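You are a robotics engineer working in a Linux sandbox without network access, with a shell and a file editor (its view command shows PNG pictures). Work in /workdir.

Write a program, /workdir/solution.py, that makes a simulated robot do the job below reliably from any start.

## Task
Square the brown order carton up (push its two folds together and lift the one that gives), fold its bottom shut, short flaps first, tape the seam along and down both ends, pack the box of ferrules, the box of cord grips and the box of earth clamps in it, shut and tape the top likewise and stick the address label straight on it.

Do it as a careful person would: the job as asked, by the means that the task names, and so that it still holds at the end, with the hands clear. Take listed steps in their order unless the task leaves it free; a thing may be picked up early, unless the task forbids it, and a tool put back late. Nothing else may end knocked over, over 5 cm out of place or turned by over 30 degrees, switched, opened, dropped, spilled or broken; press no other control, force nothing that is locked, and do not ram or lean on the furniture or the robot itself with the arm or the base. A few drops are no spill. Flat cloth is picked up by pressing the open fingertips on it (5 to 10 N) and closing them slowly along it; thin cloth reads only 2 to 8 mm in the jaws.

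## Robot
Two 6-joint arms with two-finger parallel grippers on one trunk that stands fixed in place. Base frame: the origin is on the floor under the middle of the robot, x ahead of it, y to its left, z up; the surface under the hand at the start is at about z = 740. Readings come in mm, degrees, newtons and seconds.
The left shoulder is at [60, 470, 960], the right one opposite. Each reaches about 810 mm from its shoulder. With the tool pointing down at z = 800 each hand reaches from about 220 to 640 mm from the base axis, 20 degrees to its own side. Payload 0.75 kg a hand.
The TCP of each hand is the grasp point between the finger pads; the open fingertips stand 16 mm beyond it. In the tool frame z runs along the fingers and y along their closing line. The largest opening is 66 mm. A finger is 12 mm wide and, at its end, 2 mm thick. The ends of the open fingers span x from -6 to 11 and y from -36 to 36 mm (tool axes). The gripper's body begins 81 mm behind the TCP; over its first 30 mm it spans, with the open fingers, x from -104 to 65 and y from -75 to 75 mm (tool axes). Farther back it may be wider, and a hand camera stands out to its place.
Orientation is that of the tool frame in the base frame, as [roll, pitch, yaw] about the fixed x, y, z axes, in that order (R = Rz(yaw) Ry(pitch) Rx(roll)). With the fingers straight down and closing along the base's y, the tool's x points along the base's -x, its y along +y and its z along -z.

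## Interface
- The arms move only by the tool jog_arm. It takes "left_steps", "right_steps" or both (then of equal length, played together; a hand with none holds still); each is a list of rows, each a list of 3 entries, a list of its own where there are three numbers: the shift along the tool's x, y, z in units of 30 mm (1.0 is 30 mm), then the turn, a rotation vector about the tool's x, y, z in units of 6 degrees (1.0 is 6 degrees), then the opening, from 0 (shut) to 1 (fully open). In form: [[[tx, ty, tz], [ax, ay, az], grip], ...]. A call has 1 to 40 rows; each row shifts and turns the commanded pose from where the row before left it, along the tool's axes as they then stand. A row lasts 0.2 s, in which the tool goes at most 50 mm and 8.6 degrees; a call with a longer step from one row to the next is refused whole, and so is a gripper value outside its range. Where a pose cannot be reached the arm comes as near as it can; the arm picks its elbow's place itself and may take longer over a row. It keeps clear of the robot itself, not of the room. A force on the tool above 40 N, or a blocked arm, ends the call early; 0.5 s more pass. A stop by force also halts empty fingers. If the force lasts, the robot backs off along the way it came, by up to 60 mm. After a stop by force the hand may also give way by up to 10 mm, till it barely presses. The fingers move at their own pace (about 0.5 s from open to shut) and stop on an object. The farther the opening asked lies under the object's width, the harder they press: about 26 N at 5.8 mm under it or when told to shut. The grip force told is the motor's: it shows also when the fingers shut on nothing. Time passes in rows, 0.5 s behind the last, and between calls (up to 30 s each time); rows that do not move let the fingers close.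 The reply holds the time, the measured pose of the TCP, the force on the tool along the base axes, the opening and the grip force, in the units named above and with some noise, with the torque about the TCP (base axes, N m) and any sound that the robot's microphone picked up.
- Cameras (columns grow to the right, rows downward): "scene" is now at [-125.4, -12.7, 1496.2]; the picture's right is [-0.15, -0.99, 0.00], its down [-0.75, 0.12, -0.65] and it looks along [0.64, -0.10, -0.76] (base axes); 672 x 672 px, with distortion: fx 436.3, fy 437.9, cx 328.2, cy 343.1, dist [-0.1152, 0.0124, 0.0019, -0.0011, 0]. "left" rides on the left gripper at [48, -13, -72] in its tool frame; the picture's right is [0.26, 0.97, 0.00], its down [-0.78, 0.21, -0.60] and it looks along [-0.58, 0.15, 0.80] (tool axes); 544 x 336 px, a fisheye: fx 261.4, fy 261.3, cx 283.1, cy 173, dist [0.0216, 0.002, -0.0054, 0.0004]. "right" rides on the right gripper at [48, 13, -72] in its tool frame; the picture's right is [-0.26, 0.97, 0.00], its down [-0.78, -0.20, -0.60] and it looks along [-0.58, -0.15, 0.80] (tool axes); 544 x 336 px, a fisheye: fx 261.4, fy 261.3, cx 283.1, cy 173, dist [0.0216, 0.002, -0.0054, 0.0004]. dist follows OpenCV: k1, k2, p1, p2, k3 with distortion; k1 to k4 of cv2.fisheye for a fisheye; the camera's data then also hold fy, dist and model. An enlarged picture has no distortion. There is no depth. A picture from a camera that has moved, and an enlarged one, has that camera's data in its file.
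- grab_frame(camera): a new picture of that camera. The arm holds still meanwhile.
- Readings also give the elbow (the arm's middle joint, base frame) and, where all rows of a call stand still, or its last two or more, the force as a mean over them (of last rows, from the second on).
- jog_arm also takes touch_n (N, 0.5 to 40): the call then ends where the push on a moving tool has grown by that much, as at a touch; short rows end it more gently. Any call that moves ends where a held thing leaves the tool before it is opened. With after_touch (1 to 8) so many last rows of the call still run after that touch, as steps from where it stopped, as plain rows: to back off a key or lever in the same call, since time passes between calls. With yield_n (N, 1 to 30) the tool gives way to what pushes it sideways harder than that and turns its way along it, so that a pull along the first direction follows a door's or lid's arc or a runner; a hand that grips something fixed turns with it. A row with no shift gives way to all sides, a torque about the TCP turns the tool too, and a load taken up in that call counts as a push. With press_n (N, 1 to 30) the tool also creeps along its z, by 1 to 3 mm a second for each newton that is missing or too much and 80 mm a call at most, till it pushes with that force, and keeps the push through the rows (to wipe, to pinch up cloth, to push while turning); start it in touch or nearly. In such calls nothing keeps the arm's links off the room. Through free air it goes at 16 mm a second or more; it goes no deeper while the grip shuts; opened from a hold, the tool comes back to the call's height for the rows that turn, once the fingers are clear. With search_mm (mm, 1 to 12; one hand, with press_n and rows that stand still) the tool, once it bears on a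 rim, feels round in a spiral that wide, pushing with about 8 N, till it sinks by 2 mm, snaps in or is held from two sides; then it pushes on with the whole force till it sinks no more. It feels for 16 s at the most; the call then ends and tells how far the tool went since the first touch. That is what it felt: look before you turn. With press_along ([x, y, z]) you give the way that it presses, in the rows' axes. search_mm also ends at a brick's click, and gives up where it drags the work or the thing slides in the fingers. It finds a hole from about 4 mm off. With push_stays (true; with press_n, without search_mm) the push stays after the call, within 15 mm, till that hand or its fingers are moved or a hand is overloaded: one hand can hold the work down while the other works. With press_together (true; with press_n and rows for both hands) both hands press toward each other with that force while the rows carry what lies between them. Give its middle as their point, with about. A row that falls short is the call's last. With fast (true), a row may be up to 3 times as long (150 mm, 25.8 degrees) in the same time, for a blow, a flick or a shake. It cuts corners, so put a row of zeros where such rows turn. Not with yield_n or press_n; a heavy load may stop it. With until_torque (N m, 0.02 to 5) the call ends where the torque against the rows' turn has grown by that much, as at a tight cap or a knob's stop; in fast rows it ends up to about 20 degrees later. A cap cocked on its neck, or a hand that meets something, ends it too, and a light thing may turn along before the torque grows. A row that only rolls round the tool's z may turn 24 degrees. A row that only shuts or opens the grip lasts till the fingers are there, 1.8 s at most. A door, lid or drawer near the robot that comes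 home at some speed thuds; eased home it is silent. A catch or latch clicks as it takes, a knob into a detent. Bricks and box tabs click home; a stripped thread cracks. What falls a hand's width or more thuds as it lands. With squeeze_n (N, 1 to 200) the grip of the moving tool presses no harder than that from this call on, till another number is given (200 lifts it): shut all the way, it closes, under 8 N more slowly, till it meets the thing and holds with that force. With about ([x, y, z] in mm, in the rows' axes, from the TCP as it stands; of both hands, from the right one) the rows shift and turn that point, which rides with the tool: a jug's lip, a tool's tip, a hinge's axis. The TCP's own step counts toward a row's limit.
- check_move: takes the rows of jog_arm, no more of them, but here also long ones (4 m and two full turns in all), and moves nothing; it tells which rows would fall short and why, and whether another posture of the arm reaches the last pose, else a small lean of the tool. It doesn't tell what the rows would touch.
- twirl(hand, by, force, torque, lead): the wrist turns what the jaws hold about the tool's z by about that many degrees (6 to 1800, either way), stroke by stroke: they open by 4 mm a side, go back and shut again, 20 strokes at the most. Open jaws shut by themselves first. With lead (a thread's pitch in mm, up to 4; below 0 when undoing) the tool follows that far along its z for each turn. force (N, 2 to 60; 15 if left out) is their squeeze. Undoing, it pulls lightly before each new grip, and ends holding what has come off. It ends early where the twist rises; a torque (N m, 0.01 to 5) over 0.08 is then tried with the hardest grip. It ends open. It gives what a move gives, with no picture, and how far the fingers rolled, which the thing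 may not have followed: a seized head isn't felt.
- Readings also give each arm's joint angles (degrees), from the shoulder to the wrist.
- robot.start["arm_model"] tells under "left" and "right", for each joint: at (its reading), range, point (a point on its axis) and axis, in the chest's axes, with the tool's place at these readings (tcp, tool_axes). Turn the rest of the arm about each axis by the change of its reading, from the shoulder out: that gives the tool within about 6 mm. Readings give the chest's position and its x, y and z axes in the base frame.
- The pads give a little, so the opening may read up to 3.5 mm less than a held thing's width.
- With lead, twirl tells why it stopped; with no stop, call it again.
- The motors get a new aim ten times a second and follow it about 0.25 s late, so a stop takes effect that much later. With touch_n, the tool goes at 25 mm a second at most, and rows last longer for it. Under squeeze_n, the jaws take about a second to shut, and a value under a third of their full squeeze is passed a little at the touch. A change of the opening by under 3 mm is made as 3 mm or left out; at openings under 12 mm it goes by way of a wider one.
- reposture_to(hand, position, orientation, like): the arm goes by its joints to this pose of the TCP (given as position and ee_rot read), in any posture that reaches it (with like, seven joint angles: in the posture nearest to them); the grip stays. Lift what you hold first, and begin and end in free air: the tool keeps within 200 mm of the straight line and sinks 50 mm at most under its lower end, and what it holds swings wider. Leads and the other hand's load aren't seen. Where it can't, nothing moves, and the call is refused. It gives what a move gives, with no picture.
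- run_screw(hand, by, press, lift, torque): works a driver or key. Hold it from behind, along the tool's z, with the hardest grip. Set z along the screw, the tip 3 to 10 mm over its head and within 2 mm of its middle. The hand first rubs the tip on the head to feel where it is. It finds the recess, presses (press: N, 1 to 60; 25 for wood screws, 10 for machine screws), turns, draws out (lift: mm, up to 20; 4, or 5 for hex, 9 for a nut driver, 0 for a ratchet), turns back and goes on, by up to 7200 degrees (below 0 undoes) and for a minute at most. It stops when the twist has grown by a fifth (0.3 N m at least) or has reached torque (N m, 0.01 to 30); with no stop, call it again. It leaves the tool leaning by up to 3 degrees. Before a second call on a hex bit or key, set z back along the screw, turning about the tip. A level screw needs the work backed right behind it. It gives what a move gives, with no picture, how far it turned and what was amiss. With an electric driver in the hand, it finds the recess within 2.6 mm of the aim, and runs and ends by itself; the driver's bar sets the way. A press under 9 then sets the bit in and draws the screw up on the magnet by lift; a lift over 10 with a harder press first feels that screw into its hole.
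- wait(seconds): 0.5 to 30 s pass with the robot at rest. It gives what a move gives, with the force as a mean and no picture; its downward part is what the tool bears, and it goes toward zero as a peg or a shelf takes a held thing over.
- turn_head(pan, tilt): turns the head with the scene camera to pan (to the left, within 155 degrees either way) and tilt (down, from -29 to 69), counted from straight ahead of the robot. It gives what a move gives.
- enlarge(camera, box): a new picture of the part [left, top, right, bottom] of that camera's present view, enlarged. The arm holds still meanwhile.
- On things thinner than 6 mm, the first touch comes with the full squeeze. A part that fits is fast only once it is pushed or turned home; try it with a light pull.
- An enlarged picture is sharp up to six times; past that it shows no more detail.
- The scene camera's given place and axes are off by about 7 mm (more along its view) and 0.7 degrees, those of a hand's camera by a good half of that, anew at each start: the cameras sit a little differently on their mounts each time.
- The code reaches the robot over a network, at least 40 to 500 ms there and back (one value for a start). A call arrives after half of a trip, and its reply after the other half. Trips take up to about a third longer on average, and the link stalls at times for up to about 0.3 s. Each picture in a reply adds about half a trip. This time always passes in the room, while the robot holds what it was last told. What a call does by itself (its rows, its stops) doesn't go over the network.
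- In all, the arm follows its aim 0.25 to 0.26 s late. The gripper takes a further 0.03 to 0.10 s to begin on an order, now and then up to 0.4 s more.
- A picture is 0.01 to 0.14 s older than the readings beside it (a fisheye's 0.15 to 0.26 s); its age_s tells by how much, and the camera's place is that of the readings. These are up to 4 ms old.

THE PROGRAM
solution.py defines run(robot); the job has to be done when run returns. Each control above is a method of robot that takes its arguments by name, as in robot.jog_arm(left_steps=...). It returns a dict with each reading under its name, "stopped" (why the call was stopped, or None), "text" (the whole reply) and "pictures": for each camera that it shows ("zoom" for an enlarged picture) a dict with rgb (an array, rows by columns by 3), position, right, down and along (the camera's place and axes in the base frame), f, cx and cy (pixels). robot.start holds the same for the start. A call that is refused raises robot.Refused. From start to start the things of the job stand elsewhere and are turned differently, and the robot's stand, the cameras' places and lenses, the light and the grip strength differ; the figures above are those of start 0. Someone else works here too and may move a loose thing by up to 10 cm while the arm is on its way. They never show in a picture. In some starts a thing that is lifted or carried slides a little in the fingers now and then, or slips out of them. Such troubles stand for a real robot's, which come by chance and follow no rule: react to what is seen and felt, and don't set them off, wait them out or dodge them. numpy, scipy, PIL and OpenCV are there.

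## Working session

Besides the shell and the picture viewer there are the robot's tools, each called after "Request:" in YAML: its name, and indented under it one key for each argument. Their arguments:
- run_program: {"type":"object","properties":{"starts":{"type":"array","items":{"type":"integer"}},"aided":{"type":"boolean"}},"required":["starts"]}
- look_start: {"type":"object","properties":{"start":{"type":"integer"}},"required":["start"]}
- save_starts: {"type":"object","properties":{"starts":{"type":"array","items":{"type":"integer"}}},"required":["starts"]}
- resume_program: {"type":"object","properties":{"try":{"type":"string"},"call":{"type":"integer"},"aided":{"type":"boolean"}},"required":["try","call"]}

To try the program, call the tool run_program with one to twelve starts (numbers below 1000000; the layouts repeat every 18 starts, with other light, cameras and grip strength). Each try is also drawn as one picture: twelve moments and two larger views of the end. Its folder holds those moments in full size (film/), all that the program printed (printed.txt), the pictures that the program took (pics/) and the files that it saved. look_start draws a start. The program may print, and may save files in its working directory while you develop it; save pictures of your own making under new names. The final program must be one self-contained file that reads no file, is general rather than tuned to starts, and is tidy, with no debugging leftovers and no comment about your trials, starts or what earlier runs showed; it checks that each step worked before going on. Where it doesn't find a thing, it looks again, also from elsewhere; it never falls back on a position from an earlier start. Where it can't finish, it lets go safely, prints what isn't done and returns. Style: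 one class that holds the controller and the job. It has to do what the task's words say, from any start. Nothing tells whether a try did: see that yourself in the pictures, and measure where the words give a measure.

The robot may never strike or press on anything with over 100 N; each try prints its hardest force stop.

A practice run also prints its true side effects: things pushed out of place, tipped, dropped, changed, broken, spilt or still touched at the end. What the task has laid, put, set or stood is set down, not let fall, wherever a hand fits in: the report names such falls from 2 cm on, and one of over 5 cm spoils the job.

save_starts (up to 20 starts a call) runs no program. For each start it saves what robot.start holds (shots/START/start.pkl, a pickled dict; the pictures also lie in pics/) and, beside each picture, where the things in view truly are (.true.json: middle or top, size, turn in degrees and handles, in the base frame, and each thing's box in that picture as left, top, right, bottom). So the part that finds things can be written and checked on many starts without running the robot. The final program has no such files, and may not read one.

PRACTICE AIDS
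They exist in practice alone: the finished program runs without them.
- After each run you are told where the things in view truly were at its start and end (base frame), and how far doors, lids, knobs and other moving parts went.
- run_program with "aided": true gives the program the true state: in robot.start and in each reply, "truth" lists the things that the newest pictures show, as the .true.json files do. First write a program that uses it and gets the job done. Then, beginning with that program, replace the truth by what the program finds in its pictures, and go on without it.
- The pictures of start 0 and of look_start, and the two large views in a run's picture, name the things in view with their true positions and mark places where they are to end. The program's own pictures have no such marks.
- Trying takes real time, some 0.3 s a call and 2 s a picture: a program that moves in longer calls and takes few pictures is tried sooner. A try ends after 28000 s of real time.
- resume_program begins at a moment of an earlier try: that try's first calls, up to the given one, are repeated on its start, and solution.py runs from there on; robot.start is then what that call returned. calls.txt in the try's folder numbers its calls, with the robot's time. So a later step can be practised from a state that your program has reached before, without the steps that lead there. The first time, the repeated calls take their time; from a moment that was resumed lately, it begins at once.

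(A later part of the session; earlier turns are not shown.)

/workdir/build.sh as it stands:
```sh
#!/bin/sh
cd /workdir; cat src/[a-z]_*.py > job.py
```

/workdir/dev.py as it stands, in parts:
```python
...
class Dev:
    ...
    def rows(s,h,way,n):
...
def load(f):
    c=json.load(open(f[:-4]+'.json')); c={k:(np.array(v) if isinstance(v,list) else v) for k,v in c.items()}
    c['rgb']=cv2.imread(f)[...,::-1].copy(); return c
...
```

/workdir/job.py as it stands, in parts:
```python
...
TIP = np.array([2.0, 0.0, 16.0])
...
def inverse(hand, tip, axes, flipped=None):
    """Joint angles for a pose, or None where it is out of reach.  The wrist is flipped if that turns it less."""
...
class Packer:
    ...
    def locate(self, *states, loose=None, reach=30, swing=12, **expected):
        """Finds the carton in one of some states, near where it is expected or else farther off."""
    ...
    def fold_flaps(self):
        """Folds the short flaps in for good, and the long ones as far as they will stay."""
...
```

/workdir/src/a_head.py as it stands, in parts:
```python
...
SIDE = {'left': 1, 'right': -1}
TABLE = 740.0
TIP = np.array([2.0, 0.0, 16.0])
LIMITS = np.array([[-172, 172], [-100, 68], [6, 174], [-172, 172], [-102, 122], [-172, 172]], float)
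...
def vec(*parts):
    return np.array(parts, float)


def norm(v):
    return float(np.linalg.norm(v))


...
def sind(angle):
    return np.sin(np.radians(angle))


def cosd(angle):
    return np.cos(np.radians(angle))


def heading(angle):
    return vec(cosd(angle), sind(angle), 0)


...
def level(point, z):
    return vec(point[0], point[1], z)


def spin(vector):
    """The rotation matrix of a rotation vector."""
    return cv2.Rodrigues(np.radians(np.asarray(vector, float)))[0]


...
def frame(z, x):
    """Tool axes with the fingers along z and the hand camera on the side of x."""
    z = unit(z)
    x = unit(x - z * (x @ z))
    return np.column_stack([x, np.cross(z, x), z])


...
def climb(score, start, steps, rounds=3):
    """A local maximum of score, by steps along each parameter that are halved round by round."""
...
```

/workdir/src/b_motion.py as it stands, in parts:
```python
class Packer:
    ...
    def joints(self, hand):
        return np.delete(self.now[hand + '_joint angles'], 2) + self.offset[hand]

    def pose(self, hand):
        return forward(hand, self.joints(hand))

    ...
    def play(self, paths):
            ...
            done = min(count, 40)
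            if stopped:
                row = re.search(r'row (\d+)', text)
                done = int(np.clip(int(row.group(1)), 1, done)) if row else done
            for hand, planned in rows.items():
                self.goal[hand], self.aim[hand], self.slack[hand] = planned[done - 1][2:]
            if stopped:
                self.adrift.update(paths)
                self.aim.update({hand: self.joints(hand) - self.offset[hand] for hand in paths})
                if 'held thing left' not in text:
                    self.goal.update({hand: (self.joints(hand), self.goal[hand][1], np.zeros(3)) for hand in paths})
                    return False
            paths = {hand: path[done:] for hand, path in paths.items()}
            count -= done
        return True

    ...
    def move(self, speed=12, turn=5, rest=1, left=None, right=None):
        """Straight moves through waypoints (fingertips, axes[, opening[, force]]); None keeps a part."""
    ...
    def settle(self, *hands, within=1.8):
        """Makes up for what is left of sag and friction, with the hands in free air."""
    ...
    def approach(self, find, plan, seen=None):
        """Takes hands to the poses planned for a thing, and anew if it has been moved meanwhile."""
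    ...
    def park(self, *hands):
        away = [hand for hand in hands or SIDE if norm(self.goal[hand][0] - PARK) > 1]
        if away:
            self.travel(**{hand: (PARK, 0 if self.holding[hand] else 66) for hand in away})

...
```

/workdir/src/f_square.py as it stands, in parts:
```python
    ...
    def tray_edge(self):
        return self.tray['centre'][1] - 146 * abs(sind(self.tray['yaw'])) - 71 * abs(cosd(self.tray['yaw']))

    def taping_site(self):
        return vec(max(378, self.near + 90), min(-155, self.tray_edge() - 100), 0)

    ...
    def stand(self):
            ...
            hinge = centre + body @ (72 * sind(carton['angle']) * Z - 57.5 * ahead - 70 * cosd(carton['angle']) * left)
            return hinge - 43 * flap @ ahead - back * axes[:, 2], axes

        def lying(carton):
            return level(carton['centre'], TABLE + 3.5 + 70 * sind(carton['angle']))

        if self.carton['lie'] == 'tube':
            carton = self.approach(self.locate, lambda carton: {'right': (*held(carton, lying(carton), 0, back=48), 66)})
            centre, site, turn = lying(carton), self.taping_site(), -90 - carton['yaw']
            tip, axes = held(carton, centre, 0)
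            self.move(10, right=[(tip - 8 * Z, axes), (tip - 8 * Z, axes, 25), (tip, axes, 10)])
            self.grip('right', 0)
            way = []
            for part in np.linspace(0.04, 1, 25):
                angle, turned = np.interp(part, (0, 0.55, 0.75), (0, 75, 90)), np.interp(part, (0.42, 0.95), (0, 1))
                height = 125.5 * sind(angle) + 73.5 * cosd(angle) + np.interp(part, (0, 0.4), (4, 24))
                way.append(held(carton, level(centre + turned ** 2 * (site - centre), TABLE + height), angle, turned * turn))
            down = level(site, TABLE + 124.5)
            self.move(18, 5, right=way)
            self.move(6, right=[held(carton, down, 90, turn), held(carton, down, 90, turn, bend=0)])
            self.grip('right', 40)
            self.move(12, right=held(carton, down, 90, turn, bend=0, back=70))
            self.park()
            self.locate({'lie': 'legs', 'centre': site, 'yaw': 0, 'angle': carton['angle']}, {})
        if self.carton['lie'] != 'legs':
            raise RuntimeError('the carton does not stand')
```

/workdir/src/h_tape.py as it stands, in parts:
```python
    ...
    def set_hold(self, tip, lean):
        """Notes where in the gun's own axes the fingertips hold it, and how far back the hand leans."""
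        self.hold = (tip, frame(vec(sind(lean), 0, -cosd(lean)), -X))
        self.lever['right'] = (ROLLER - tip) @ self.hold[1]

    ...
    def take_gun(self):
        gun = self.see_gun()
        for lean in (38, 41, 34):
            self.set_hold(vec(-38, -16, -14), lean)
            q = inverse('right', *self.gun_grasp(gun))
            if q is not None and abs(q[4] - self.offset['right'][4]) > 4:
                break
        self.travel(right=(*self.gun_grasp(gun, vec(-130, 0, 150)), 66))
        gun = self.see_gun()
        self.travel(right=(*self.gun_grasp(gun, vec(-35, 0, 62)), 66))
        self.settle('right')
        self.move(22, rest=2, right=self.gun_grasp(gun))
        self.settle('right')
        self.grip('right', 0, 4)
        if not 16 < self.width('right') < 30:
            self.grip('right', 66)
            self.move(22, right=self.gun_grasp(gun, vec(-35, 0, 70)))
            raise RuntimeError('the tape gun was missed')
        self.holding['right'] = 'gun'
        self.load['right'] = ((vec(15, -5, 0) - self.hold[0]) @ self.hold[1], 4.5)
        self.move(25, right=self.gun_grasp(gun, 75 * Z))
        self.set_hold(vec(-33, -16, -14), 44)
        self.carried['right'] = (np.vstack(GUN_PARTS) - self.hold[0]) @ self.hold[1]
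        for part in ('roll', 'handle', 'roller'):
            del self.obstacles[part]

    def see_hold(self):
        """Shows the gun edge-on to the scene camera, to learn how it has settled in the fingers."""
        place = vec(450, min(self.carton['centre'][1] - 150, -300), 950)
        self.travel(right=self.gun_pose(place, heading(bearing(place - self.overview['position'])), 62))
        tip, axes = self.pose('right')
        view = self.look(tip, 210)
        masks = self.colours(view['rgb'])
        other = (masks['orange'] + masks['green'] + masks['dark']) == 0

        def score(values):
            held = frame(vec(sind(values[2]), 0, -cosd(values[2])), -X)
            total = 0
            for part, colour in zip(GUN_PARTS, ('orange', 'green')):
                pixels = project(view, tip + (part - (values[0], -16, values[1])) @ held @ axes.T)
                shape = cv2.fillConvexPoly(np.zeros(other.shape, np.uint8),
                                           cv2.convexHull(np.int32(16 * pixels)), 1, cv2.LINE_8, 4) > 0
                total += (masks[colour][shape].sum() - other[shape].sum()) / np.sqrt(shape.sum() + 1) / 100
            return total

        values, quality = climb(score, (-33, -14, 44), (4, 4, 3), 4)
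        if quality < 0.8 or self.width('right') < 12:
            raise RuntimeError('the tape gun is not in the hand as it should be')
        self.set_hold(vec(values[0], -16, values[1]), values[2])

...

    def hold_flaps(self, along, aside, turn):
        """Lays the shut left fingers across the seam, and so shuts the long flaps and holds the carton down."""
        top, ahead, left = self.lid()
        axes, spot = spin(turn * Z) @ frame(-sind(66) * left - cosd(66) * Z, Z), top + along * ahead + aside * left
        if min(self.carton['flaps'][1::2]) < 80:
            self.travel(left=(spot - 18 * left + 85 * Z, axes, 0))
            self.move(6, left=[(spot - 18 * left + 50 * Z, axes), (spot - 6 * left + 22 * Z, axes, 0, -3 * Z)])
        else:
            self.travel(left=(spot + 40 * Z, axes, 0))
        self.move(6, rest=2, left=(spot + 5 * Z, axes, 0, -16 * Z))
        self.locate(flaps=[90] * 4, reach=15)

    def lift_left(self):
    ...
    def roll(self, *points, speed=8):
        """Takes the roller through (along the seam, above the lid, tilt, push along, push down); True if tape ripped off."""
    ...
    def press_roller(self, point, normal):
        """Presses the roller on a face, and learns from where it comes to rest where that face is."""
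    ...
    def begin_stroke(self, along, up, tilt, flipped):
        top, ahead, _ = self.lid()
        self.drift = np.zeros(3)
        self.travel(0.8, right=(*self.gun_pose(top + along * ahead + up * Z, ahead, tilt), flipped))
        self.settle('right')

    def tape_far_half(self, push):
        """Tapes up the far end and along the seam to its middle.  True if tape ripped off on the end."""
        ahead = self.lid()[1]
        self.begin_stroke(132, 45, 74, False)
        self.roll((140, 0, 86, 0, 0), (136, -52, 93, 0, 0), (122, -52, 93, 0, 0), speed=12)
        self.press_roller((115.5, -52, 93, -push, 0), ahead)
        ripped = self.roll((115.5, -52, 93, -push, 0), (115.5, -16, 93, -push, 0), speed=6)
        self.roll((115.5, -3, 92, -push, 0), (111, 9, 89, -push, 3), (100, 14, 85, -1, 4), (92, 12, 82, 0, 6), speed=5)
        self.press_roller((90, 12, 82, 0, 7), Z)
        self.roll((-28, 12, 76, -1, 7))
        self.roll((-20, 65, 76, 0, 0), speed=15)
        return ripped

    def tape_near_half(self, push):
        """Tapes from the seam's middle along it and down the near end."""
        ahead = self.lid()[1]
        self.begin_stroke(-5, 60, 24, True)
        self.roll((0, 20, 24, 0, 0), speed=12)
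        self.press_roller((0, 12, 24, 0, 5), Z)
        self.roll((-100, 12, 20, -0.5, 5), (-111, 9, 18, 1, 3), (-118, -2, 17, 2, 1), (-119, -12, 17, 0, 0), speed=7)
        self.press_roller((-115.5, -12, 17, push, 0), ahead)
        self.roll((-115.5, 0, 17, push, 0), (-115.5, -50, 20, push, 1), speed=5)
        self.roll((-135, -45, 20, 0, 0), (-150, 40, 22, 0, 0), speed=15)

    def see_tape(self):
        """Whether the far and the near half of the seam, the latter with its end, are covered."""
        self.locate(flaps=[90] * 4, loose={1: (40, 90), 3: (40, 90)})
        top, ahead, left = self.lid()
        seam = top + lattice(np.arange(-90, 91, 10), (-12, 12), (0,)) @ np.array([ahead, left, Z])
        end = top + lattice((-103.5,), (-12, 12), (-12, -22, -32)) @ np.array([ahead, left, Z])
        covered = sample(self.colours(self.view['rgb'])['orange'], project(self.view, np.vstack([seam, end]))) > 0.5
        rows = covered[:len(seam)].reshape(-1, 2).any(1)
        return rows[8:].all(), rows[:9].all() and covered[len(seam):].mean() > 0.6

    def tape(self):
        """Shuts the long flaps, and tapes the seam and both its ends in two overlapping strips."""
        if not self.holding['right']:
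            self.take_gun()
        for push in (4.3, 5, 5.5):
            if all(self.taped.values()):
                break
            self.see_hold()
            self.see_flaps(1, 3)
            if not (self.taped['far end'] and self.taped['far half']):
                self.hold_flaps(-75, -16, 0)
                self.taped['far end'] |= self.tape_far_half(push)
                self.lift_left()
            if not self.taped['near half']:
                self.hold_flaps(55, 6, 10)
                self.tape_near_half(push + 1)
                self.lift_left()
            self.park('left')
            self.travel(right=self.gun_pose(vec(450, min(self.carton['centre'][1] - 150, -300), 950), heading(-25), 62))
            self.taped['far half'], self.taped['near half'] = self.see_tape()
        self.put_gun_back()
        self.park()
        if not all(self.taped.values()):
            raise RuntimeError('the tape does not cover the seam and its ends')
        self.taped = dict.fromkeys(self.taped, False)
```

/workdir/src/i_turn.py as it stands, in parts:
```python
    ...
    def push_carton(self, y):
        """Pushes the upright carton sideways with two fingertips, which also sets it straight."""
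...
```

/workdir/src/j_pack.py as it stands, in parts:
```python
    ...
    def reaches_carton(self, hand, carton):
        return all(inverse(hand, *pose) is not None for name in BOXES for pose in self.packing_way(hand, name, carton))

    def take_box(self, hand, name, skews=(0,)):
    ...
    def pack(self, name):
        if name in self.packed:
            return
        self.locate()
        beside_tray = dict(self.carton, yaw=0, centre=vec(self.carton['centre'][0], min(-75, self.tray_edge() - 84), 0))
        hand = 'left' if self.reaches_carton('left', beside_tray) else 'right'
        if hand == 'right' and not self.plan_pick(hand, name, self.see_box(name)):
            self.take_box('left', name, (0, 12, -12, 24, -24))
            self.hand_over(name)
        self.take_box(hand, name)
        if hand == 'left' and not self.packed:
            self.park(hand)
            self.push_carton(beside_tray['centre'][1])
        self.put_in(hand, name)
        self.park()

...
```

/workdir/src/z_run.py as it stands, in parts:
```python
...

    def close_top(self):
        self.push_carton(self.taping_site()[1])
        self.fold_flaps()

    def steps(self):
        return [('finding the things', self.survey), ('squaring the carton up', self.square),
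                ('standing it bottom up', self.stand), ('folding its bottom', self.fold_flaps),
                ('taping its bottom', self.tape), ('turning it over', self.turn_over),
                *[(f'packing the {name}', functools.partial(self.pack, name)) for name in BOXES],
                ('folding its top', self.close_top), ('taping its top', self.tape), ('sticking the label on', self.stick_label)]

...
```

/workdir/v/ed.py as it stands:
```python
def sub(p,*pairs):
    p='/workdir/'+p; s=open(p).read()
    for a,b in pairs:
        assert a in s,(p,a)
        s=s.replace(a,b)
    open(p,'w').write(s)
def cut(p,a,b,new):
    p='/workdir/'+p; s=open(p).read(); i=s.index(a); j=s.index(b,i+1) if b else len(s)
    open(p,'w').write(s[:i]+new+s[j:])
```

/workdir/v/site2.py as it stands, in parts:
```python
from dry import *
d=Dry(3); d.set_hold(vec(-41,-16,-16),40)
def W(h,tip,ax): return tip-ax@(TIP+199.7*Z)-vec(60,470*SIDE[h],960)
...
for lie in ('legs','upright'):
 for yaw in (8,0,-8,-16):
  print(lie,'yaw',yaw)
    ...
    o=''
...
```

```bash
cd /workdir/v; python3 site2.py; cat dry.py | head -90; python3 -c "
import pickle,numpy as np
L=pickle.load(open('layouts.pkl','rb'))
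for i,l in (L.items() if isinstance(L,dict) else enumerate(L)): print(i,{k:(np.round(v['centre'][:2]).tolist(),round(v['yaw'])) if isinstance(v,dict) and 'centre' in v else (v if not isinstance(v,dict) else '') for k,v in l.items() if k in ('gun','tray','label','near','far','carton')})
"
```

```text
fail case 148.2920270839675 [-90.  42. 110.]
legs yaw 8
-130  | x330 far 30 near 183 ok L  98 | x350 far 13 near 172 ok L  91 | x370 far -4 near 162 ok L  82 | x390 far-21 near 155 ok L  73
-160  | x330 far 40 near 162 ok L  72 | x350 far 23 near 149 ok L  64 | x370 far  6 near 138 ok L  56 | x390 far-11 near 129 ok L  47
-190  | x330 far 49 near 144 ok L  45 | x350 far 32 near 130 ok L  37 | x370 far 15 near 117 ok L  30 | x390 far -3 near 107 ok L  21
-220  | x330 far 57 near 131 ok L  17 | x350 far 40 near 115 ok L  10 | x370 far 22 near 101 ok L   3 | x390 far  4 near  88 -- L  -5
-250  | x330 far 63 near 124 -- L -10 | x350 far 46 near 107 -- L -17 | x370 far 28 near  91 -- L -24 | x390 far 10 near  77 -- L -32
legs yaw 0
-130  | x330 far 54 near 239 ok L  98 | x350 far 38 near 228 ok L  89 | x370 far 22 near 219 ok L  80 | x390 far  4 near 211 ok L  70
-160  | x330 far 63 near 216 ok L  72 | x350 far 47 near 204 ok L  63 | x370 far 31 near 194 ok L  55 | x390 far 13 near 185 ok L  45
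-190  | x330 far 71 near 195 ok L  45 | x350 far 55 near 182 ok L  37 | x370 far 38 near 170 ok L  29 | x390 far 21 near 160 ok L  20
-220  | x330 far 78 near 176 ok L  18 | x350 far 61 near 162 ok L  11 | x370 far 44 near 148 ok L   3 | x390 far 27 near 137 ok L  -6
-250  | x330 far 83 near 161 ok L  -9 | x350 far 66 near 145 ok L -16 | x370 far 49 near 130 ok L -24 | x390 far 31 near 117 ok L -32
legs yaw -8
-130  | x330 far 78 near 295 ok L  93 | x350 far 62 near 285 ok L  84 | x370 far 46 near 277 ok L  73 | x390 far 30 near 270 ok L  63
-160  | x330 far 87 near 271 ok L  68 | x350 far 71 near 260 ok L  59 | x370 far 55 near 251 ok L  49 | x390 far 38 near 242 ok L  39
-190  | x330 far 94 near 247 ok L  42 | x350 far 78 near 235 ok L  33 | x370 far 62 near 225 ok L  24 | x390 far 45 near 216 ok L  14
-220  | x330 far100 near 225 ok L  15 | x350 far 84 near 212 ok L   7 | x370 far 67 near 201 ok L  -2 | x390 far 50 near 190 ok L -11
-250  | x330 far104 near 205 ok L -12 | x350 far 87 near 191 ok L -19 | x370 far 70 near 178 ok L -28 | x390 far 53 near 167 ok L -37
legs yaw -16
-130  | x330 far103 near 350 ok L  84 | x350 far 88 near 342 ok L  74 | x370 far 72 near 334 ok L  63 | x390 far 56 near 327 ok L  52
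-160  | x330 far111 near 324 ok L  59 | x350 far 96 near 315 ok L  49 | x370 far 80 near 307 ok L  39 | x390 far 63 near 300 ok L  28
-190  | x330 far118 near 299 ok L  34 | x350 far102 near 289 ok L  24 | x370 far 86 near 280 ok L  14 | x390 far 69 near 272 ok L   4
-220  | x330 far123 near 275 ok L   8 | x350 far107 near 264 ok L  -1 | x370 far 90 near 254 ok L -11 | x390 far 74 near 245 ok L -21
-250  | x330 far126 near 252 ok L -18 | x350 far109 near 240 ok L -27 | x370 far 93 near 229 ok L -36 | x390 far 76 near 219 ok L -46
upright yaw 8
-130  | x330 far 52 near 173 ok L 112 | x350 far 35 near 161 ok L 104 | x370 far 17 near 151 ok L  95 | x390 far -0 near 143 ok L  86
-160  | x330 far 64 near 151 ok L  85 | x350 far 46 near 137 ok L  77 | x370 far 28 near 125 ok L  69 | x390 far 10 near 116 ok L  60
-190  | x330 far 73 near 132 ok L  57 | x350 far 55 near 116 ok L  50 | x370 far 37 near 102 ok L  42 | x390 far 19 near  89 -- L  33
-220  | x330 far 81 near 118 ok L  29 | x350 far 63 near 100 ok L  22 | x370 far 45 near  82 -- L  14 | x390 far 26 near  66 -- L   6
-250  | x330 far 88 near 110 -- L   1 | x350 far 69 near  90 -- L  -6 | x370 far 51 near  71 -- L -13 | x390 far 32 near  51 -- L -21
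upright yaw 0
-130  | x330 far 80 near 232 ok L 112 | x350 far 62 near 221 ok L 103 | x370 far 44 near 211 ok L  93 | x390 far 26 near 203 ok L  83
-160  | x330 far 90 near 208 ok L  85 | x350 far 72 near 196 ok L  76 | x370 far 54 near 185 ok L  67 | x390 far 35 near 176 ok L  57
-190  | x330 far 98 near 186 ok L  58 | x350 far 80 near 172 ok L  49 | x370 far 62 near 160 ok L  41 | x390 far 43 near 149 ok L  32
-220  | x330 far105 near 167 ok L  30 | x350 far 87 near 151 ok L  22 | x370 far 68 near 137 ok L  14 | x390 far 49 near 124 ok L   5
-250  | x330 far110 near 151 ok L   2 | x350 far 92 near 133 ok L  -5 | x370 far 73 near 117 ok L -13 | x390 far 54 near 101 ok L -21
upright yaw -8
-130  | x330 far108 near 289 ok L 107 | x350 far 90 near 280 ok L  97 | x370 far 73 near 271 ok L  86 | x390 far 55 near 263 ok L  76
-160  | x330 far117 near 264 ok L  80 | x350 far 99 near 253 ok L  71 | x370 far 81 near 244 ok L  61 | x390 far 63 near 235 ok L  51
-190  | x330 far125 near 240 ok L  54 | x350 far107 near 228 ok L  45 | x370 far 88 near 217 ok L  36 | x390 far 70 near 208 ok L  26
-220  | x330 far130 near 218 ok L  27 | x350 far112 near 204 ok L  18 | x370 far 93 near 192 ok L   9 | x390 far 75 near 181 ok L  -0
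-250  | x330 far134 near 197 ok L  -0 | x350 far116 near 182 ok L  -8 | x370 far 97 near 169 ok L -17 | x390 far 78 near 156 ok L -26
upright yaw -16
-130  | x330 far137 near 346 ok L  98 | x350 far120 near 337 ok L  87 | x370 far102 near 329 ok L  76 | x390 far 84 near 322 ok L  64
-160  | x330 far145 near 319 ok L  72 | x350 far128 near 310 ok L  62 | x370 far110 near 301 ok L  51 | x390 far 92 near 294 ok L  40
-190  | x330 far152 near 294 ok L  46 | x350 far134 near 283 ok L  36 | x370 far116 near 274 ok L  26 | x390 far 98 near 266 ok L  15
-220  | x330 far157 near 269 ok L  19 | x350 far139 near 258 ok L  10 | x370 far120 near 247 ok L   1 | x390 far102 near 238 ok L -10
-250  | x330 far160 near 245 ok L  -7 | x350 far141 near 233 ok L -16 | x370 far123 near 222 ok L -25 | x390 far104 near 211 ok L -35
import sys; sys.path.insert(0,'/workdir')
from job import *
import pickle, traceback, copy, time
np.set_printoptions(precision=0,suppress=True,linewidth=200)
LAY=pickle.load(open('/workdir/v/layouts.pkl','rb'))
LAY[4]['near']=300; LAY[15]['carton'].update(centre=vec(510,-223,0),yaw=-10)
import os; V=os.environ.get('V')
class R:
    class Refused(Exception): pass
    start={h+'_joint angles':np.insert(PARK,2,0) for h in SIDE}
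    def wait(s,seconds): return s.start
class Dry(Packer):
    def __init__(s,n):
        super().__init__(R()); L=copy.deepcopy(LAY[n]); s.L=L; s.adrift=set()
        for k in('gun','tray','label','near','far','carton'): setattr(s,k,L[k])
        del s.obstacles['unknown']; s.obstacles.update(L['obstacles'])
        if not any('leaflet' in k for k in s.obstacles) or n==17:
            s.far=max(s.carton['centre'][0]+190,600)
            for back in (0,30,60,90): s.obstacles[f'leaflet {back}']=(vec(s.far+back+60,s.tray['centre'][1]-200,800+2.3*back),0,60,212)
        s.mark_obstacles(); s.note_carton(s.carton); s.overview={'position':vec(-125,-12,1496)}; s.rows=0; s.low={}; s.w={}
        if len(L['boxes'])<3: L['boxes']={k:dict(centre=level(s.tray['centre']+e*92*heading(s.tray['yaw']),744+BOXES[k][2]),yaw=s.tray['yaw']+90) for k,e in zip(BOXES,(-1,0,1))}
    def joints(s,h): return s.goal[h][0] if hasattr(s,'goal') else PARK
    def width(s,h): return s.w.get(h,22)
    def play(s,paths,**o):
        s.rows+=max(map(len,paths.values()))+3
        for h,p in paths.items():
            last=s.goal[h][0]
            for q,w,f in p:
                tip,ax,J,_=arm_chain(h,q); P=np.vstack([hand_hull(h,round(w)),s.carried[h]])@ax.T+tip
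                for name,(top,yaw,a,b) in s.obstacles.items():
                    if name=='carton' or (name=='tray' and len(s.packed)==3): continue
                    l=(P-top)@spin(Z*yaw); g=np.c_[abs(l[:,:2])-(a,b),l[:,2]]; d=(np.linalg.norm(np.maximum(g,0),axis=1)+np.minimum(g.max(1),0)).min()
                    if d<8: k=h[0]+':'+name[:4]; s.low[k]=min(s.low.get(k,99),round(d))
                if abs(q-last).max()>20: s.low[h[0]+':jump']=max(s.low.get(h[0]+':jump',0),round(abs(q-last).max()))
                if q[2]<20: s.low[h[0]+':q3']=round(min(s.low.get(h[0]+':q3',99),q[2]))
                last=q
            s.goal[h]=p[-1]
            if V: print('   ',traceback.extract_stack()[-3].name,traceback.extract_stack()[-3].lineno,h[0],len(p),forward(h,last)[0],last)
        s.heard+='rip'; return True
    def settle(s,*h,**k): pass
    def feel(s,h,p,w): s.move(**{h:p}); return 0
    def look(s,*a): pass
    def locate(s,*states,loose=None,reach=0,swing=0,**e): return s.note_carton({**s.carton,**e,**(states[0] if states else {})})
    def see_gun(s): s.w['right']=22; return s.gun
    def see_label(s): return s.label
    def see_hold(s):
        place = vec(450, min(s.carton['centre'][1] - 150, -300), 950)
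        s.travel(right=s.gun_pose(place, heading(bearing(place - s.overview['position'])), 62))
    def see_tape(s): return True,True
    def see_box(s,n): s.w={h:BOXES[n][1] for h in SIDE}; return s.boxes.setdefault(n,s.L['boxes'][n])
    def put_in(s,h,n): s.low['by']=h[0]; super().put_in(h,n)
    def hand_over(s,n): s.low['handover']=1; super().hand_over(n)
if __name__=='__main__':
  for n in map(int,sys.argv[1:]) if sys.argv[1:] else range(18):
    d=Dry(n); out=[]; t=time.time()
    for i,(name,f) in enumerate(d.steps()[1:]):
        d.low={}; V=os.environ.get('V')==str(i+1)
        try: f()
        except RuntimeError as e:
            tb=[x for x in traceback.extract_tb(e.__traceback__) if x.name not in('move','travel','route','<module>','approach','roll','park')]
            out.append(f'[{i+1} FAIL {tb[-1].name}:{tb[-1].lineno} {e}]')
            if i+1<5 and i+1!=4: break
            for h in SIDE: d.goal[h]=(PARK,66,np.zeros(3)); d.empty(h)
            d.mark_obstacles()
            if i+1==4: d.carton['flaps']=[90]*4
            if i+1==5: d.carton.update(lie='upright',flaps=[0]*4,centre=vec(385,d.tray_edge()-192,0))
        skip={4:('r:roll','r:hand'),10:('r:roll','r:hand'),11:('l:feed',),6:(':tray',),7:(':tray',),8:(':tray',)}.get(i+1,())
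        low={k:v for k,v in d.low.items() if not any(x in k for x in skip)}
        if low: out.append(f'{i+1}:'+','.join(f'{k}={v}' for k,v in low.items()))
    print(n,f'{d.rows*.2:.0f}s/{time.time()-t:.0f}',' '.join(out),flush=True)
0 {'gun': ([492.0, -540.0], 4), 'tray': ([388.0, 19.0], 1), 'label': ([476.0, 187.0], -3), 'near': np.float64(220.0), 'far': np.float64(592.0), 'carton': ([404.0, -246.0], -3)}
1 {'gun': ([463.0, -379.0], 14), 'tray': ([441.0, 165.0], 0), 'label': ([519.0, 340.0], -16), 'near': np.float64(254.0), 'far': np.float64(778.0), 'carton': ([432.0, -120.0], -3)}
2 {'gun': ([474.0, -464.0], 14), 'tray': ([442.0, 125.0], 0), 'label': ([511.0, 276.0], 0), 'near': np.float64(254.0), 'far': np.float64(778.0), 'carton': ([458.0, -170.0], 0)}
3 {'gun': ([501.0, -451.0], 4), 'tray': ([391.0, 115.0], 0), 'label': ([470.0, 266.0], 3), 'near': np.float64(216.0), 'far': np.float64(778.0), 'carton': ([403.0, -168.0], 15)}
4 {'gun': ([589.0, -545.0], 4), 'tray': ([491.0, 15.0], 0), 'label': ([609.0, 164.0], 4), 'near': np.float64(288.0), 'far': np.float64(666.0), 'carton': ([540.0, -265.0], 0)}
5 {'gun': ([453.0, -432.0], 2), 'tray': ([470.0, 170.0], -1), 'label': ([459.0, 330.0], 0), 'near': np.float64(214.0), 'far': np.float64(778.0), 'carton': ([449.0, -119.0], -20)}
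6 {'gun': ([416.0, -480.0], 8), 'tray': ([432.0, 98.0], 4), 'label': ([454.0, 275.0], -1), 'near': np.float64(220.0), 'far': np.float64(620.0), 'carton': ([426.0, -169.0], -1)}
7 {'gun': ([429.0, -520.0], 1), 'tray': ([391.0, 65.0], 0), 'label': ([477.0, 228.0], 3), 'near': np.float64(222.0), 'far': np.float64(638.0), 'carton': ([410.0, -227.0], 0)}
8 {'gun': ([479.0, -443.0], 0), 'tray': ([441.0, 173.0], 4), 'label': ([542.0, 338.0], 0), 'near': np.float64(236.0), 'far': np.float64(778.0), 'carton': ([477.0, -116.0], -5)}
9 {'gun': ([493.0, -483.0], 14), 'tray': ([391.0, 115.0], 0), 'label': ([495.0, 262.0], -1), 'near': np.float64(236.0), 'far': np.float64(778.0), 'carton': ([416.0, -168.0], 2)}
10 {'gun': ([494.0, -541.0], 0), 'tray': ([451.0, 41.0], 0), 'label': ([509.0, 208.0], -7), 'near': np.float64(214.0), 'far': np.float64(652.0), 'carton': ([472.0, -250.0], 0)}
11 {'gun': ([427.0, -371.0], 5), 'tray': ([391.0, 215.0], 0), 'label': ([508.0, 385.0], -3), 'near': np.float64(224.0), 'far': np.float64(778.0), 'carton': ([357.0, -68.0], -20)}
12 {'gun': ([474.0, -495.0], 7), 'tray': ([438.0, 64.0], 0), 'label': ([511.0, 224.0], 31), 'near': np.float64(236.0), 'far': np.float64(680.0), 'carton': ([467.0, -210.0], 11)}
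13 {'gun': ([363.0, -601.0], 11), 'tray': ([377.0, -23.0], -1), 'label': ([437.0, 147.0], -6), 'near': np.float64(228.0), 'far': np.float64(598.0), 'carton': ([366.0, -306.0], -21)}
14 {'gun': ([474.0, -396.0], 2), 'tray': ([394.0, 177.0], -3), 'label': ([466.0, 345.0], -10), 'near': np.float64(238.0), 'far': np.float64(778.0), 'carton': ([423.0, -120.0], 10)}
15 {'gun': ([444.0, -517.0], 8), 'tray': ([367.0, 127.0], 88), 'label': ([555.0, 250.0], -11), 'near': np.float64(240.0), 'far': np.float64(778.0), 'carton': ([406.0, -195.0], 0)}
16 {'gun': ([429.0, -509.0], 11), 'tray': ([391.0, 15.0], 0), 'label': ([464.0, 170.0], 15), 'near': np.float64(226.0), 'far': np.float64(630.0), 'carton': ([385.0, -260.0], -8)}
17 {'gun': ([459.0, -379.0], 12), 'tray': ([432.0, 184.0], 0), 'label': ([536.0, 334.0], 3), 'near': np.float64(258.0), 'far': np.float64(640.0), 'carton': ([475.0, -109.0], 1)}
```

```bash
cd /workdir; cat > /tmp/e1.py <<'EOF'
import sys; sys.path.insert(0,'v')
from ed import *
sub('src/b_motion.py',("""                self.aim.update({hand: self.joints(hand) - self.offset[hand] for hand in paths})
                if 'held thing left' not in text:
""","""                if 'held thing left' not in text:
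                    self.aim.update({hand: self.joints(hand) - self.offset[hand] for hand in paths})
"""))
sub('src/a_head.py',("TIP = np","TAPING_YAW = -10\nTIP = np"))
sub('src/f_square.py',("vec(max(378, self.near + 90), min(-155, self.tray_edge() - 100), 0)","vec(max(360, self.near + 92), min(-150, self.tray_edge() - 104), 0)"),
 ("centre, site, turn = lying(carton), self.taping_site(), -90 - carton['yaw']","centre, site, turn = lying(carton), self.taping_site() - 12 * Y, TAPING_YAW - 96 - carton['yaw']"),
 ("'centre': site, 'yaw': 0, 'angle'","'centre': site, 'yaw': TAPING_YAW, 'angle'"))
open('src/i_turn.py','w').write('''
    # ------------------------------------------------------------------ turning and shifting the carton

    def carry(self, back, height, *way):
        """Squeezes the long walls between both hands' fingertips and takes them through (place, yaw, tipped forward)."""
        def poses(spot, yaw, tipped, gap, squeeze=0):
            left = heading(yaw + 90)
            return {hand: (spot + side * (73.5 + gap) * left,
                           spin((tipped + 5) * left) @ frame(-side * cosd(lean) * left - sind(lean) * Z, -Z), 0,
                           squeeze * (0.15 * Z - side * left)) for hand, side in SIDE.items()}

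        def spot(carton):
            return level(carton['centre'] - back * heading(carton['yaw']), TABLE + height)

        lean = 8 if self.carton['lie'] == 'upright' else 0
        carton = self.approach(self.locate, lambda carton: {
            hand: pose[:3] for hand, pose in poses(spot(carton) + 10 * Z, carton['yaw'], 0, 30).items()}, self.carton)
        self.move(10, **poses(spot(carton), carton['yaw'], 0, 10))
        self.settle(*SIDE)
        self.move(4, rest=2, **poses(spot(carton), carton['yaw'], 0, -1.5, 6))
        self.move(7, 4, rest=2, **{hand: [poses(*point, -1.5, 6)[hand] for point in way] for hand in SIDE})
        end, yaw, tipped = way[-1]
        self.move(6, **poses(end + 2 * Z, yaw, tipped, 12))
        self.move(15, **poses(end + 60 * Z, yaw, 0.9 * tipped, 35))
        self.park()

    def shift(self, site, yaw, within):
        """Slides the standing carton to a site, unless it is there."""
        for _ in range(3):
            carton = self.locate()
            if norm(carton['centre'] - site) < within and abs(carton['yaw'] - yaw) < within / 4:
                return
            height = {'legs': 125, 'upright': 101}[carton['lie']]
            self.carry(0, height, (level(site, TABLE + height), yaw, 0))
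            self.carton = dict(self.carton, centre=site, yaw=yaw)
        raise RuntimeError('the carton is not where the work needs it')

    def quarter_turn(self, height, lifted, landed, end):
        middle = level((self.carton['centre'] - 55 * X + end) / 2, TABLE + lifted - 30)
        self.carry(55, height, (middle, self.carton['yaw'] / 2, 40), (level(end, TABLE + lifted), 0, 90),
                   (level(end, TABLE + landed), 0, 90))

    def turn_over(self):
        site = vec(max(345, self.near + 90), self.tray_edge() - 192, 0)
        self.locate()
        if self.carton['lie'] == 'legs':
            self.quarter_turn(125.5, 255, 156, site + 25 * X)
            self.locate({'lie': 'side', 'flaps': [0] * 4, 'angle': 90, 'centre': site + 25 * X, 'yaw': 0}, {})
        if self.carton['lie'] == 'side':
            self.quarter_turn(122, 230, 114, site - 18 * X)
            self.locate({'lie': 'upright', 'centre': site, 'yaw': 0}, {})
        if self.carton['lie'] != 'upright':
            raise RuntimeError('the carton is not upright')
''')
sub('src/j_pack.py',("""        self.take_box(hand, name)
        if hand == 'left' and not self.packed:
            self.park(hand)
            self.push_carton(beside_tray['centre'][1])
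""","""        if hand == 'left' and not self.reaches_carton(hand, self.carton):
            self.shift(beside_tray['centre'], 0, 14)
        self.take_box(hand, name)
"""))
cut('src/z_run.py',"    def close_top","    def steps","""    def close_top(self):
        self.shift(self.taping_site(), TAPING_YAW, 24)
        self.fold_flaps()

""")
sub('src/h_tape.py',
 ("self.set_hold(vec(-33, -16, -14), 44)","self.set_hold(vec(-40, -20, -16), 40)"),
 ("(values[0], -16, values[1])) @ held","(values[0], -20, values[1])) @ held"),
 ("climb(score, (-33, -14, 44)","climb(score, (-40, -16, 40)"),
 ("self.set_hold(vec(values[0], -16, values[1]), values[2])","self.set_hold(vec(values[0], -20, values[1]), values[2])"),
 ("""        self.move(6, rest=2, left=(spot + 5 * Z, axes, 0, -16 * Z))
        self.locate(flaps=[90] * 4, reach=15)
""","""        self.move(6, rest=2, left=(spot + 5 * Z, axes, 0, -16 * Z))
        self.carton['flaps'] = [90] * 4
"""),
 ("""        self.roll((-28, 12, 76, -1, 7))
        self.roll((-20, 65, 76, 0, 0), speed=15)""","""        self.roll((16, 12, 78, -1, 7))
        self.roll((24, 65, 78, 0, 0), speed=15)"""),
 ("""        self.begin_stroke(-5, 60, 24, True)
        self.roll((0, 20, 24, 0, 0), speed=12)
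        self.press_roller((0, 12, 24, 0, 5), Z)""","""        self.begin_stroke(35, 60, 24, True)
        self.roll((40, 20, 24, 0, 0), speed=12)
        self.press_roller((40, 12, 24, 0, 5), Z)"""),
 ("return rows[8:].all(), rows[:9].all() and","return rows[12:].all(), rows[:13].all() and"),
 ("""        if not self.holding['right']:
            self.take_gun()
""","""        self.shift(self.taping_site(), TAPING_YAW, 30)
        self.take_gun()
"""),
 ("""                self.hold_flaps(-75, -16, 0)
""","""                self.hold_flaps(-24, -16, 0)
                self.locate(reach=15)
"""),
 ("self.hold_flaps(55, 6, 10)","self.hold_flaps(0, 48, 10)"))
EOF
python3 /tmp/e1.py && ./build.sh && cat v/dryall.sh && time sh v/dryall.sh
```

```text
cd /workdir; ./build.sh; cd v; (python3 dry.py 0 1 2 3 4 5 6 7 8 > d1.txt 2>&1 & python3 dry.py 9 10 11 12 13 14 15 16 17 > d2.txt 2>&1; wait); cat d1.txt d2.txt | sed 's/hand cannot reach/!/g; s/the //g' | cut -c1-330
(-25, 1)
0 442s/2 1:l:tray=1 4:r:jump=20 [5 FAIL carry:1333 right ! [ 288. -263.  876.]] 6:by=r 7:by=r 8:by=r [9 FAIL carry:1335 left ! [ 399. -164.  841.]] [10 FAIL carry:1335 left ! [ 399. -164.  841.]]
(-35, 1)
1 661s/2 1:l:tray=1 [5 FAIL carry:1333 right ! [ 288. -254.  876.]] 6:by=l 7:by=l 8:by=l
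(-35, 1)
2 672s/2 1:l:tray=1 [5 FAIL carry:1333 right ! [ 288. -254.  876.]] 6:by=l 7:by=l 8:by=l
(-35, 1)
3 652s/2 1:l:tray=1 4:r:jump=25 [5 FAIL carry:1333 right ! [ 288. -254.  876.]] 6:by=l 7:by=l 8:by=l 10:r:jump=25
(-25, 1)
4 462s/2 1:l:tray=-2 [5 FAIL carry:1333 right ! [ 320. -264.  876.]] 6:by=r 7:by=r 8:handover=1,by=r [9 FAIL carry:1335 left ! [ 399. -166.  841.]] [10 FAIL carry:1335 left ! [ 399. -166.  841.]]
(-35, 1)
5 664s/2 1:l:tray=7 [5 FAIL carry:1333 right ! [ 288. -254.  876.]] 6:by=l 7:by=l 8:by=l
(-35, 1)
6 659s/2 1:l:tray=1 [5 FAIL carry:1333 right ! [ 288. -254.  876.]] 6:by=l 7:by=l 8:by=l
(-35, 1)
7 657s/2 1:l:tray=1 4:r:jump=21 [5 FAIL carry:1333 right ! [ 288. -254.  876.]] 6:by=l 7:by=l 8:by=l 10:r:jump=21
(-35, 1)
8 672s/3 1:l:tray=7 [5 FAIL carry:1333 right ! [ 288. -254.  876.]] 6:by=l 7:by=l 8:by=l
(-35, 1)
9 671s/2 1:l:tray=5 [5 FAIL carry:1333 right ! [ 288. -254.  876.]] 6:by=l 7:by=l 8:by=l
None
10 618s/2 1:l:tray=1 4:r:jump=24 [5 FAIL carry:1333 right ! [ 288. -254.  876.]] 6:by=r 7:by=r 8:handover=1,by=r 10:r:jump=24 [11 FAIL stick_label:1521 label is out of reach]
(-35, 1)
11 657s/2 1:l:tray=1 4:r:jump=20 [5 FAIL carry:1333 right ! [ 288. -254.  876.]] 6:by=l 7:by=l 8:by=l 10:r:jump=20
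(-35, 1)
12 658s/2 1:l:tray=1 [5 FAIL carry:1333 right ! [ 288. -254.  876.]] 6:by=l 7:by=l 8:by=l
(-35, 1)
13 343s/1 1:l:tray=-7,r:roll=-1 [4 FAIL hold_flaps:1222 left ! [ 330. -242. 1012.]] [5 FAIL carry:1333 right ! [ 288. -305.  876.]] 6:by=r 7:by=r 8:by=r [9 FAIL carry:1333 left ! [ 403. -187.  851.]] [10 FAIL carry:1333 left ! [ 403. -187.  851.]] 11:l:clot=5
(-45, 1)
14 669s/2 1:l:tray=3 4:r:jump=23 [5 FAIL carry:1333 right ! [ 288. -254.  876.]] 6:by=l 7:by=l 8:by=l 10:r:jump=23
None
15 583s/2 1:l:tray=3 [5 FAIL carry:1333 right ! [ 288. -254.  876.]] 6:by=r [7 FAIL set_box_down:1442 left ! [349.  37. 842.]] 7:handover=1 [8 FAIL set_box_down:1446 left ! [376.  35. 826.]] 8:handover=1 9:l:tray=7 [11 FAIL stick_label:1521 label is out of reach]
(-45, 1)
16 441s/2 1:l:tray=1 [5 FAIL carry:1333 right ! [ 288. -264.  876.]] 6:by=r 7:by=r 8:by=r [9 FAIL carry:1335 left ! [ 399. -166.  841.]] [10 FAIL carry:1335 left ! [ 399. -166.  841.]]
(-35, 1)
17 645s/3 1:l:tray=1 [5 FAIL carry:1333 right ! [ 288. -254.  876.]] 6:by=l 7:by=l 8:by=l
real	0m21.100s
user	0m40.796s
sys	0m0.121s
```

```bash
cd /workdir/v; cat > t.py <<'EOF'
from dry import *
def P(hand,spot,yaw,tipped,gap,lean,k=1):
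    side=SIDE[hand]; left=heading(yaw+90); l2=heading(k*yaw+90)
    return spot+side*(73.5+gap)*left, spin((tipped+5)*l2)@frame(-side*cosd(lean)*l2-sind(lean)*Z,-Z)
for k in (1,.3,0):
  print('k',k)
  for h,spot,yaw,t,lean in (('right',vec(306,-140,876),-10,0,0),('right',vec(280,-140,876),-14,0,0),('left',vec(306,-140,876),-10,0,0),('left',vec(385,-244,841),-10,0,8),('left',vec(385,-286,841),0,0,8),('left',vec(327,-286,841),0,0,8),('left',vec(327,-286,854),0,90,0),('left',vec(327,-286,862),0,0,0),('left',vec(385,-286,995),0,90,0)):
    for gap in (30,0):
        p=P(h,spot,yaw,t,gap,lean,k); print(h,spot,yaw,t,gap,inverse(h,*p,False),inverse(h,*p,True),round(norm(p[0]-p[1]@(TIP+199.7*Z)-vec(60,470*SIDE[h],960))))
EOF
python3 t.py
```

```text
k 1
right [ 306. -140.  876.] -10 0 30 None [  5.  34. 151. -75. -91.   1.] 208
right [ 306. -140.  876.] -10 0 0 None [ 13.  33. 149. -67. -91.   3.] 217
right [ 280. -140.  876.] -14 0 30 [  8.  36. 160. 111.  96. 170.] [  8.  36. 160. -69. -96. -10.] 166
right [ 280. -140.  876.] -14 0 0 None [ 18.  35. 157. -58. -96.  -5.] 178
left [ 306. -140.  876.] -10 0 30 [  44.   45.  101.  120.   72. -146.] [ 44.  45. 101. -60. -72.  34.] 430
left [ 306. -140.  876.] -10 0 0 [  48.   47.   96.  122.   69. -145.] [ 48.  47.  96. -58. -69.  35.] 448
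left [ 385. -244.  841.] -10 0 30 [  46.   66.   55.  103.   55. -117.] [ 46.  66.  55. -77. -55.  63.] 562
left [ 385. -244.  841.] -10 0 0 None None 580
left [ 385. -286.  841.] 0 0 30 [  53.   64.   59.  117.   43. -126.] [ 53.  64.  59. -63. -43.  54.] 555
left [ 385. -286.  841.] 0 0 0 None None 579
left [ 327. -286.  841.] 0 0 30 [  58.   58.   72.  130.   43. -139.] [ 58.  58.  72. -50. -43.  41.] 523
left [ 327. -286.  841.] 0 0 0 [  60.   63.   62.  126.   39. -133.] [ 60.  63.  62. -54. -39.  47.] 548
left [ 327. -286.  854.] 0 90 30 [ 58.  61.  72. 137.  51. -55.] [ 58.  61.  72. -43. -51. 125.] 524
left [ 327. -286.  854.] 0 90 0 [ 60.  65.  61. 136.  46. -51.] [ 60.  65.  61. -44. -46. 129.] 549
left [ 327. -286.  862.] 0 0 30 [  59.   59.   73.  137.   50. -145.] [ 59.  59.  73. -43. -50.  35.] 521
left [ 327. -286.  862.] 0 0 0 [  60.   63.   63.  136.   45. -141.] [ 60.  63.  63. -44. -45.  39.] 546
left [ 385. -286.  995.] 0 90 30 [ 53.  50.  62. 117.  42. -29.] [ 53.  50.  62. -63. -42. 151.] 547
left [ 385. -286.  995.] 0 90 0 [ 55.  56.  50. 112.  38. -22.] [ 55.  56.  50. -68. -38. 158.] 571
k 0.3
right [ 306. -140.  876.] -10 0 30 None [  3.  33. 146. -84. -90.   5.] 232
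right [ 306. -140.  876.] -10 0 0 None [ 11.  33. 145. -76. -89.   7.] 241
right [ 280. -140.  876.] -14 0 30 None [  5.  34. 153. -81. -91.  -2.] 198
right [ 280. -140.  876.] -14 0 0 None [ 13.  34. 151. -73. -91.   1.] 208
left [ 306. -140.  876.] -10 0 30 [  47.   43.  106.  130.   69. -152.] [ 47.  43. 106. -50. -69.  28.] 410
left [ 306. -140.  876.] -10 0 0 [  50.   45.  101.  132.   66. -151.] [ 50.  45. 101. -48. -66.  29.] 428
left [ 385. -244.  841.] -10 0 30 [  48.   62.   64.  113.   50. -126.] [ 48.  62.  64. -67. -50.  54.] 543
left [ 385. -244.  841.] -10 0 0 [  51.   66.   56.  111.   46. -121.] [ 51.  66.  56. -69. -46.  59.] 561
left [ 385. -286.  841.] 0 0 30 [  53.   64.   59.  117.   43. -126.] [ 53.  64.  59. -63. -43.  54.] 555
left [ 385. -286.  841.] 0 0 0 None None 579
left [ 327. -286.  841.] 0 0 30 [  58.   58.   72.  130.   43. -139.] [ 58.  58.  72. -50. -43.  41.] 523
left [ 327. -286.  841.] 0 0 0 [  60.   63.   62.  126.   39. -133.] [ 60.  63.  62. -54. -39.  47.] 548
left [ 327. -286.  854.] 0 90 30 [ 58.  61.  72. 137.  51. -55.] [ 58.  61.  72. -43. -51. 125.] 524
left [ 327. -286.  854.] 0 90 0 [ 60.  65.  61. 136.  46. -51.] [ 60.  65.  61. -44. -46. 129.] 549
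left [ 327. -286.  862.] 0 0 30 [  59.   59.   73.  137.   50. -145.] [ 59.  59.  73. -43. -50.  35.] 521
left [ 327. -286.  862.] 0 0 0 [  60.   63.   63.  136.   45. -141.] [ 60.  63.  63. -44. -45.  39.] 546
left [ 385. -286.  995.] 0 90 30 [ 53.  50.  62. 117.  42. -29.] [ 53.  50.  62. -63. -42. 151.] 547
left [ 385. -286.  995.] 0 90 0 [ 55.  56.  50. 112.  38. -22.] [ 55.  56.  50. -68. -38. 158.] 571
k 0
right [ 306. -140.  876.] -10 0 30 None [  3.  33. 144. -87. -90.   8.] 243
right [ 306. -140.  876.] -10 0 0 [  10.   33.  142.  100.   89. -171.] [ 10.  33. 142. -80. -89.   9.] 251
right [ 280. -140.  876.] -14 0 30 None [  4.  33. 150. -86. -90.   1.] 212
right [ 280. -140.  876.] -14 0 0 None [ 12.  33. 148. -78. -90.   4.] 223
left [ 306. -140.  876.] -10 0 30 [  48.   43.  108.  134.   69. -154.] [ 48.  43. 108. -46. -69.  26.] 402
left [ 306. -140.  876.] -10 0 0 [  51.   45.  103.  136.   65. -153.] [ 51.  45. 103. -44. -65.  27.] 421
left [ 385. -244.  841.] -10 0 30 [  49.   60.   67.  118.   48. -130.] [ 49.  60.  67. -62. -48.  50.] 535
left [ 385. -244.  841.] -10 0 0 [  52.   64.   59.  116.   44. -125.] [ 52.  64.  59. -64. -44.  55.] 554
left [ 385. -286.  841.] 0 0 30 [  53.   64.   59.  117.   43. -126.] [ 53.  64.  59. -63. -43.  54.] 555
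left [ 385. -286.  841.] 0 0 0 None None 579
left [ 327. -286.  841.] 0 0 30 [  58.   58.   72.  130.   43. -139.] [ 58.  58.  72. -50. -43.  41.] 523
left [ 327. -286.  841.] 0 0 0 [  60.   63.   62.  126.   39. -133.] [ 60.  63.  62. -54. -39.  47.] 548
left [ 327. -286.  854.] 0 90 30 [ 58.  61.  72. 137.  51. -55.] [ 58.  61.  72. -43. -51. 125.] 524
left [ 327. -286.  854.] 0 90 0 [ 60.  65.  61. 136.  46. -51.] [ 60.  65.  61. -44. -46. 129.] 549
left [ 327. -286.  862.] 0 0 30 [  59.   59.   73.  137.   50. -145.] [ 59.  59.  73. -43. -50.  35.] 521
left [ 327. -286.  862.] 0 0 0 [  60.   63.   63.  136.   45. -141.] [ 60.  63.  63. -44. -45.  39.] 546
left [ 385. -286.  995.] 0 90 30 [ 53.  50.  62. 117.  42. -29.] [ 53.  50.  62. -63. -42. 151.] 547
left [ 385. -286.  995.] 0 90 0 [ 55.  56.  50. 112.  38. -22.] [ 55.  56.  50. -68. -38. 158.] 571
```

```bash
cd /workdir; cat > /tmp/e1.py <<'EOF'
import sys; sys.path.insert(0,'v')
from ed import *
sub('src/i_turn.py',("""            left = heading(yaw + 90)
            return {hand: (spot + side * (73.5 + gap) * left,
                           spin((tipped + 5) * left) @ frame(-side * cosd(lean) * left - sind(lean) * Z, -Z), 0,
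""","""            left, axle = heading(yaw + 90), heading(yaw + 94)
            return {hand: (spot + side * (73.5 + gap) * left,
                           spin((tipped + 5) * axle) @ frame(-side * cosd(lean) * axle - sind(lean) * Z, -Z), 0,
"""),("lean = 8 if","lean = 5 if"),("hand: pose[:3] for hand","hand: (*pose[:3], True) for hand"),("'upright': 101","'upright': 107"))
sub('src/h_tape.py',("def hold_flaps(self, along, aside, turn)","def hold_flaps(self, along, aside)"),("spin(turn * Z) @ frame(-sind(66)","spin(18 * Z) @ frame(-sind(66)"),
("hold_flaps(-24, -16, 0)","hold_flaps(-22, -16)"),("hold_flaps(0, 48, 10)","hold_flaps(0, 48)"))
EOF
python3 /tmp/e1.py && sh v/dryall.sh | grep -v '^(\|^None'
```

```text
0 711s/3 1:l:tray=1 4:r:jump=20 5:l:tray=4 6:by=r 7:by=r 8:by=r 10:r:jump=20
1 700s/3 1:l:tray=1 5:l:tray=3 6:by=l 7:by=l 8:by=l
2 730s/3 1:l:tray=1 5:l:tray=3 6:by=l 7:by=l 8:by=l
3 709s/3 1:l:tray=1 4:r:jump=25 5:l:tray=3 6:by=l 7:by=l 8:by=l 10:r:jump=25
4 723s/3 1:l:tray=-2 5:l:tray=3 6:by=r 7:by=r 8:handover=1,by=r
5 702s/3 1:l:tray=7 6:by=l 7:by=l 8:by=l
6 716s/3 1:l:tray=1 5:l:tray=5 6:by=l 7:by=l 8:by=l
7 714s/3 1:l:tray=1 4:r:jump=21 5:l:tray=3 6:by=l 7:by=l 8:by=l 10:r:jump=21
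8 709s/3 1:l:tray=7 5:l:tray=5 6:by=l 7:by=l 8:by=l
9 728s/3 1:l:tray=5 5:l:tray=3 6:by=l 7:by=l 8:by=l
10 674s/3 1:l:tray=1 4:r:jump=24 5:l:tray=3 6:by=l 7:by=l 8:by=l 10:r:jump=24 [11 FAIL stick_label:1521 label is out of reach]
11 712s/3 1:l:tray=1 4:r:jump=20 5:l:tray=3 6:by=l 7:by=l 8:by=l 10:r:jump=20
12 715s/3 1:l:tray=1 5:l:tray=3 6:by=l 7:by=l 8:by=l
13 441s/2 1:l:tray=-7,r:roll=-1 4:r:plat=-1 [5 FAIL carry:1338 right ! [ 370. -361.  995.]] 6:by=r 7:by=r 8:by=r [9 FAIL carry:1333 left ! [ 403. -187.  857.]] [10 FAIL carry:1333 left ! [ 403. -187.  857.]] 11:l:clot=5
14 707s/3 1:l:tray=3 4:r:jump=23 6:by=l 7:by=l 8:by=l 10:r:jump=23
15 667s/3 1:l:tray=3 [6 FAIL plan:1422 box of ferrules is out of reach] 7:by=l 8:by=l [11 FAIL stick_label:1521 label is out of reach]
16 711s/3 1:l:tray=1 5:l:tray=3 6:by=r 7:by=r 8:by=r
17 700s/3 1:l:tray=1 5:l:tray=3 6:by=l 7:by=l 8:by=l
```

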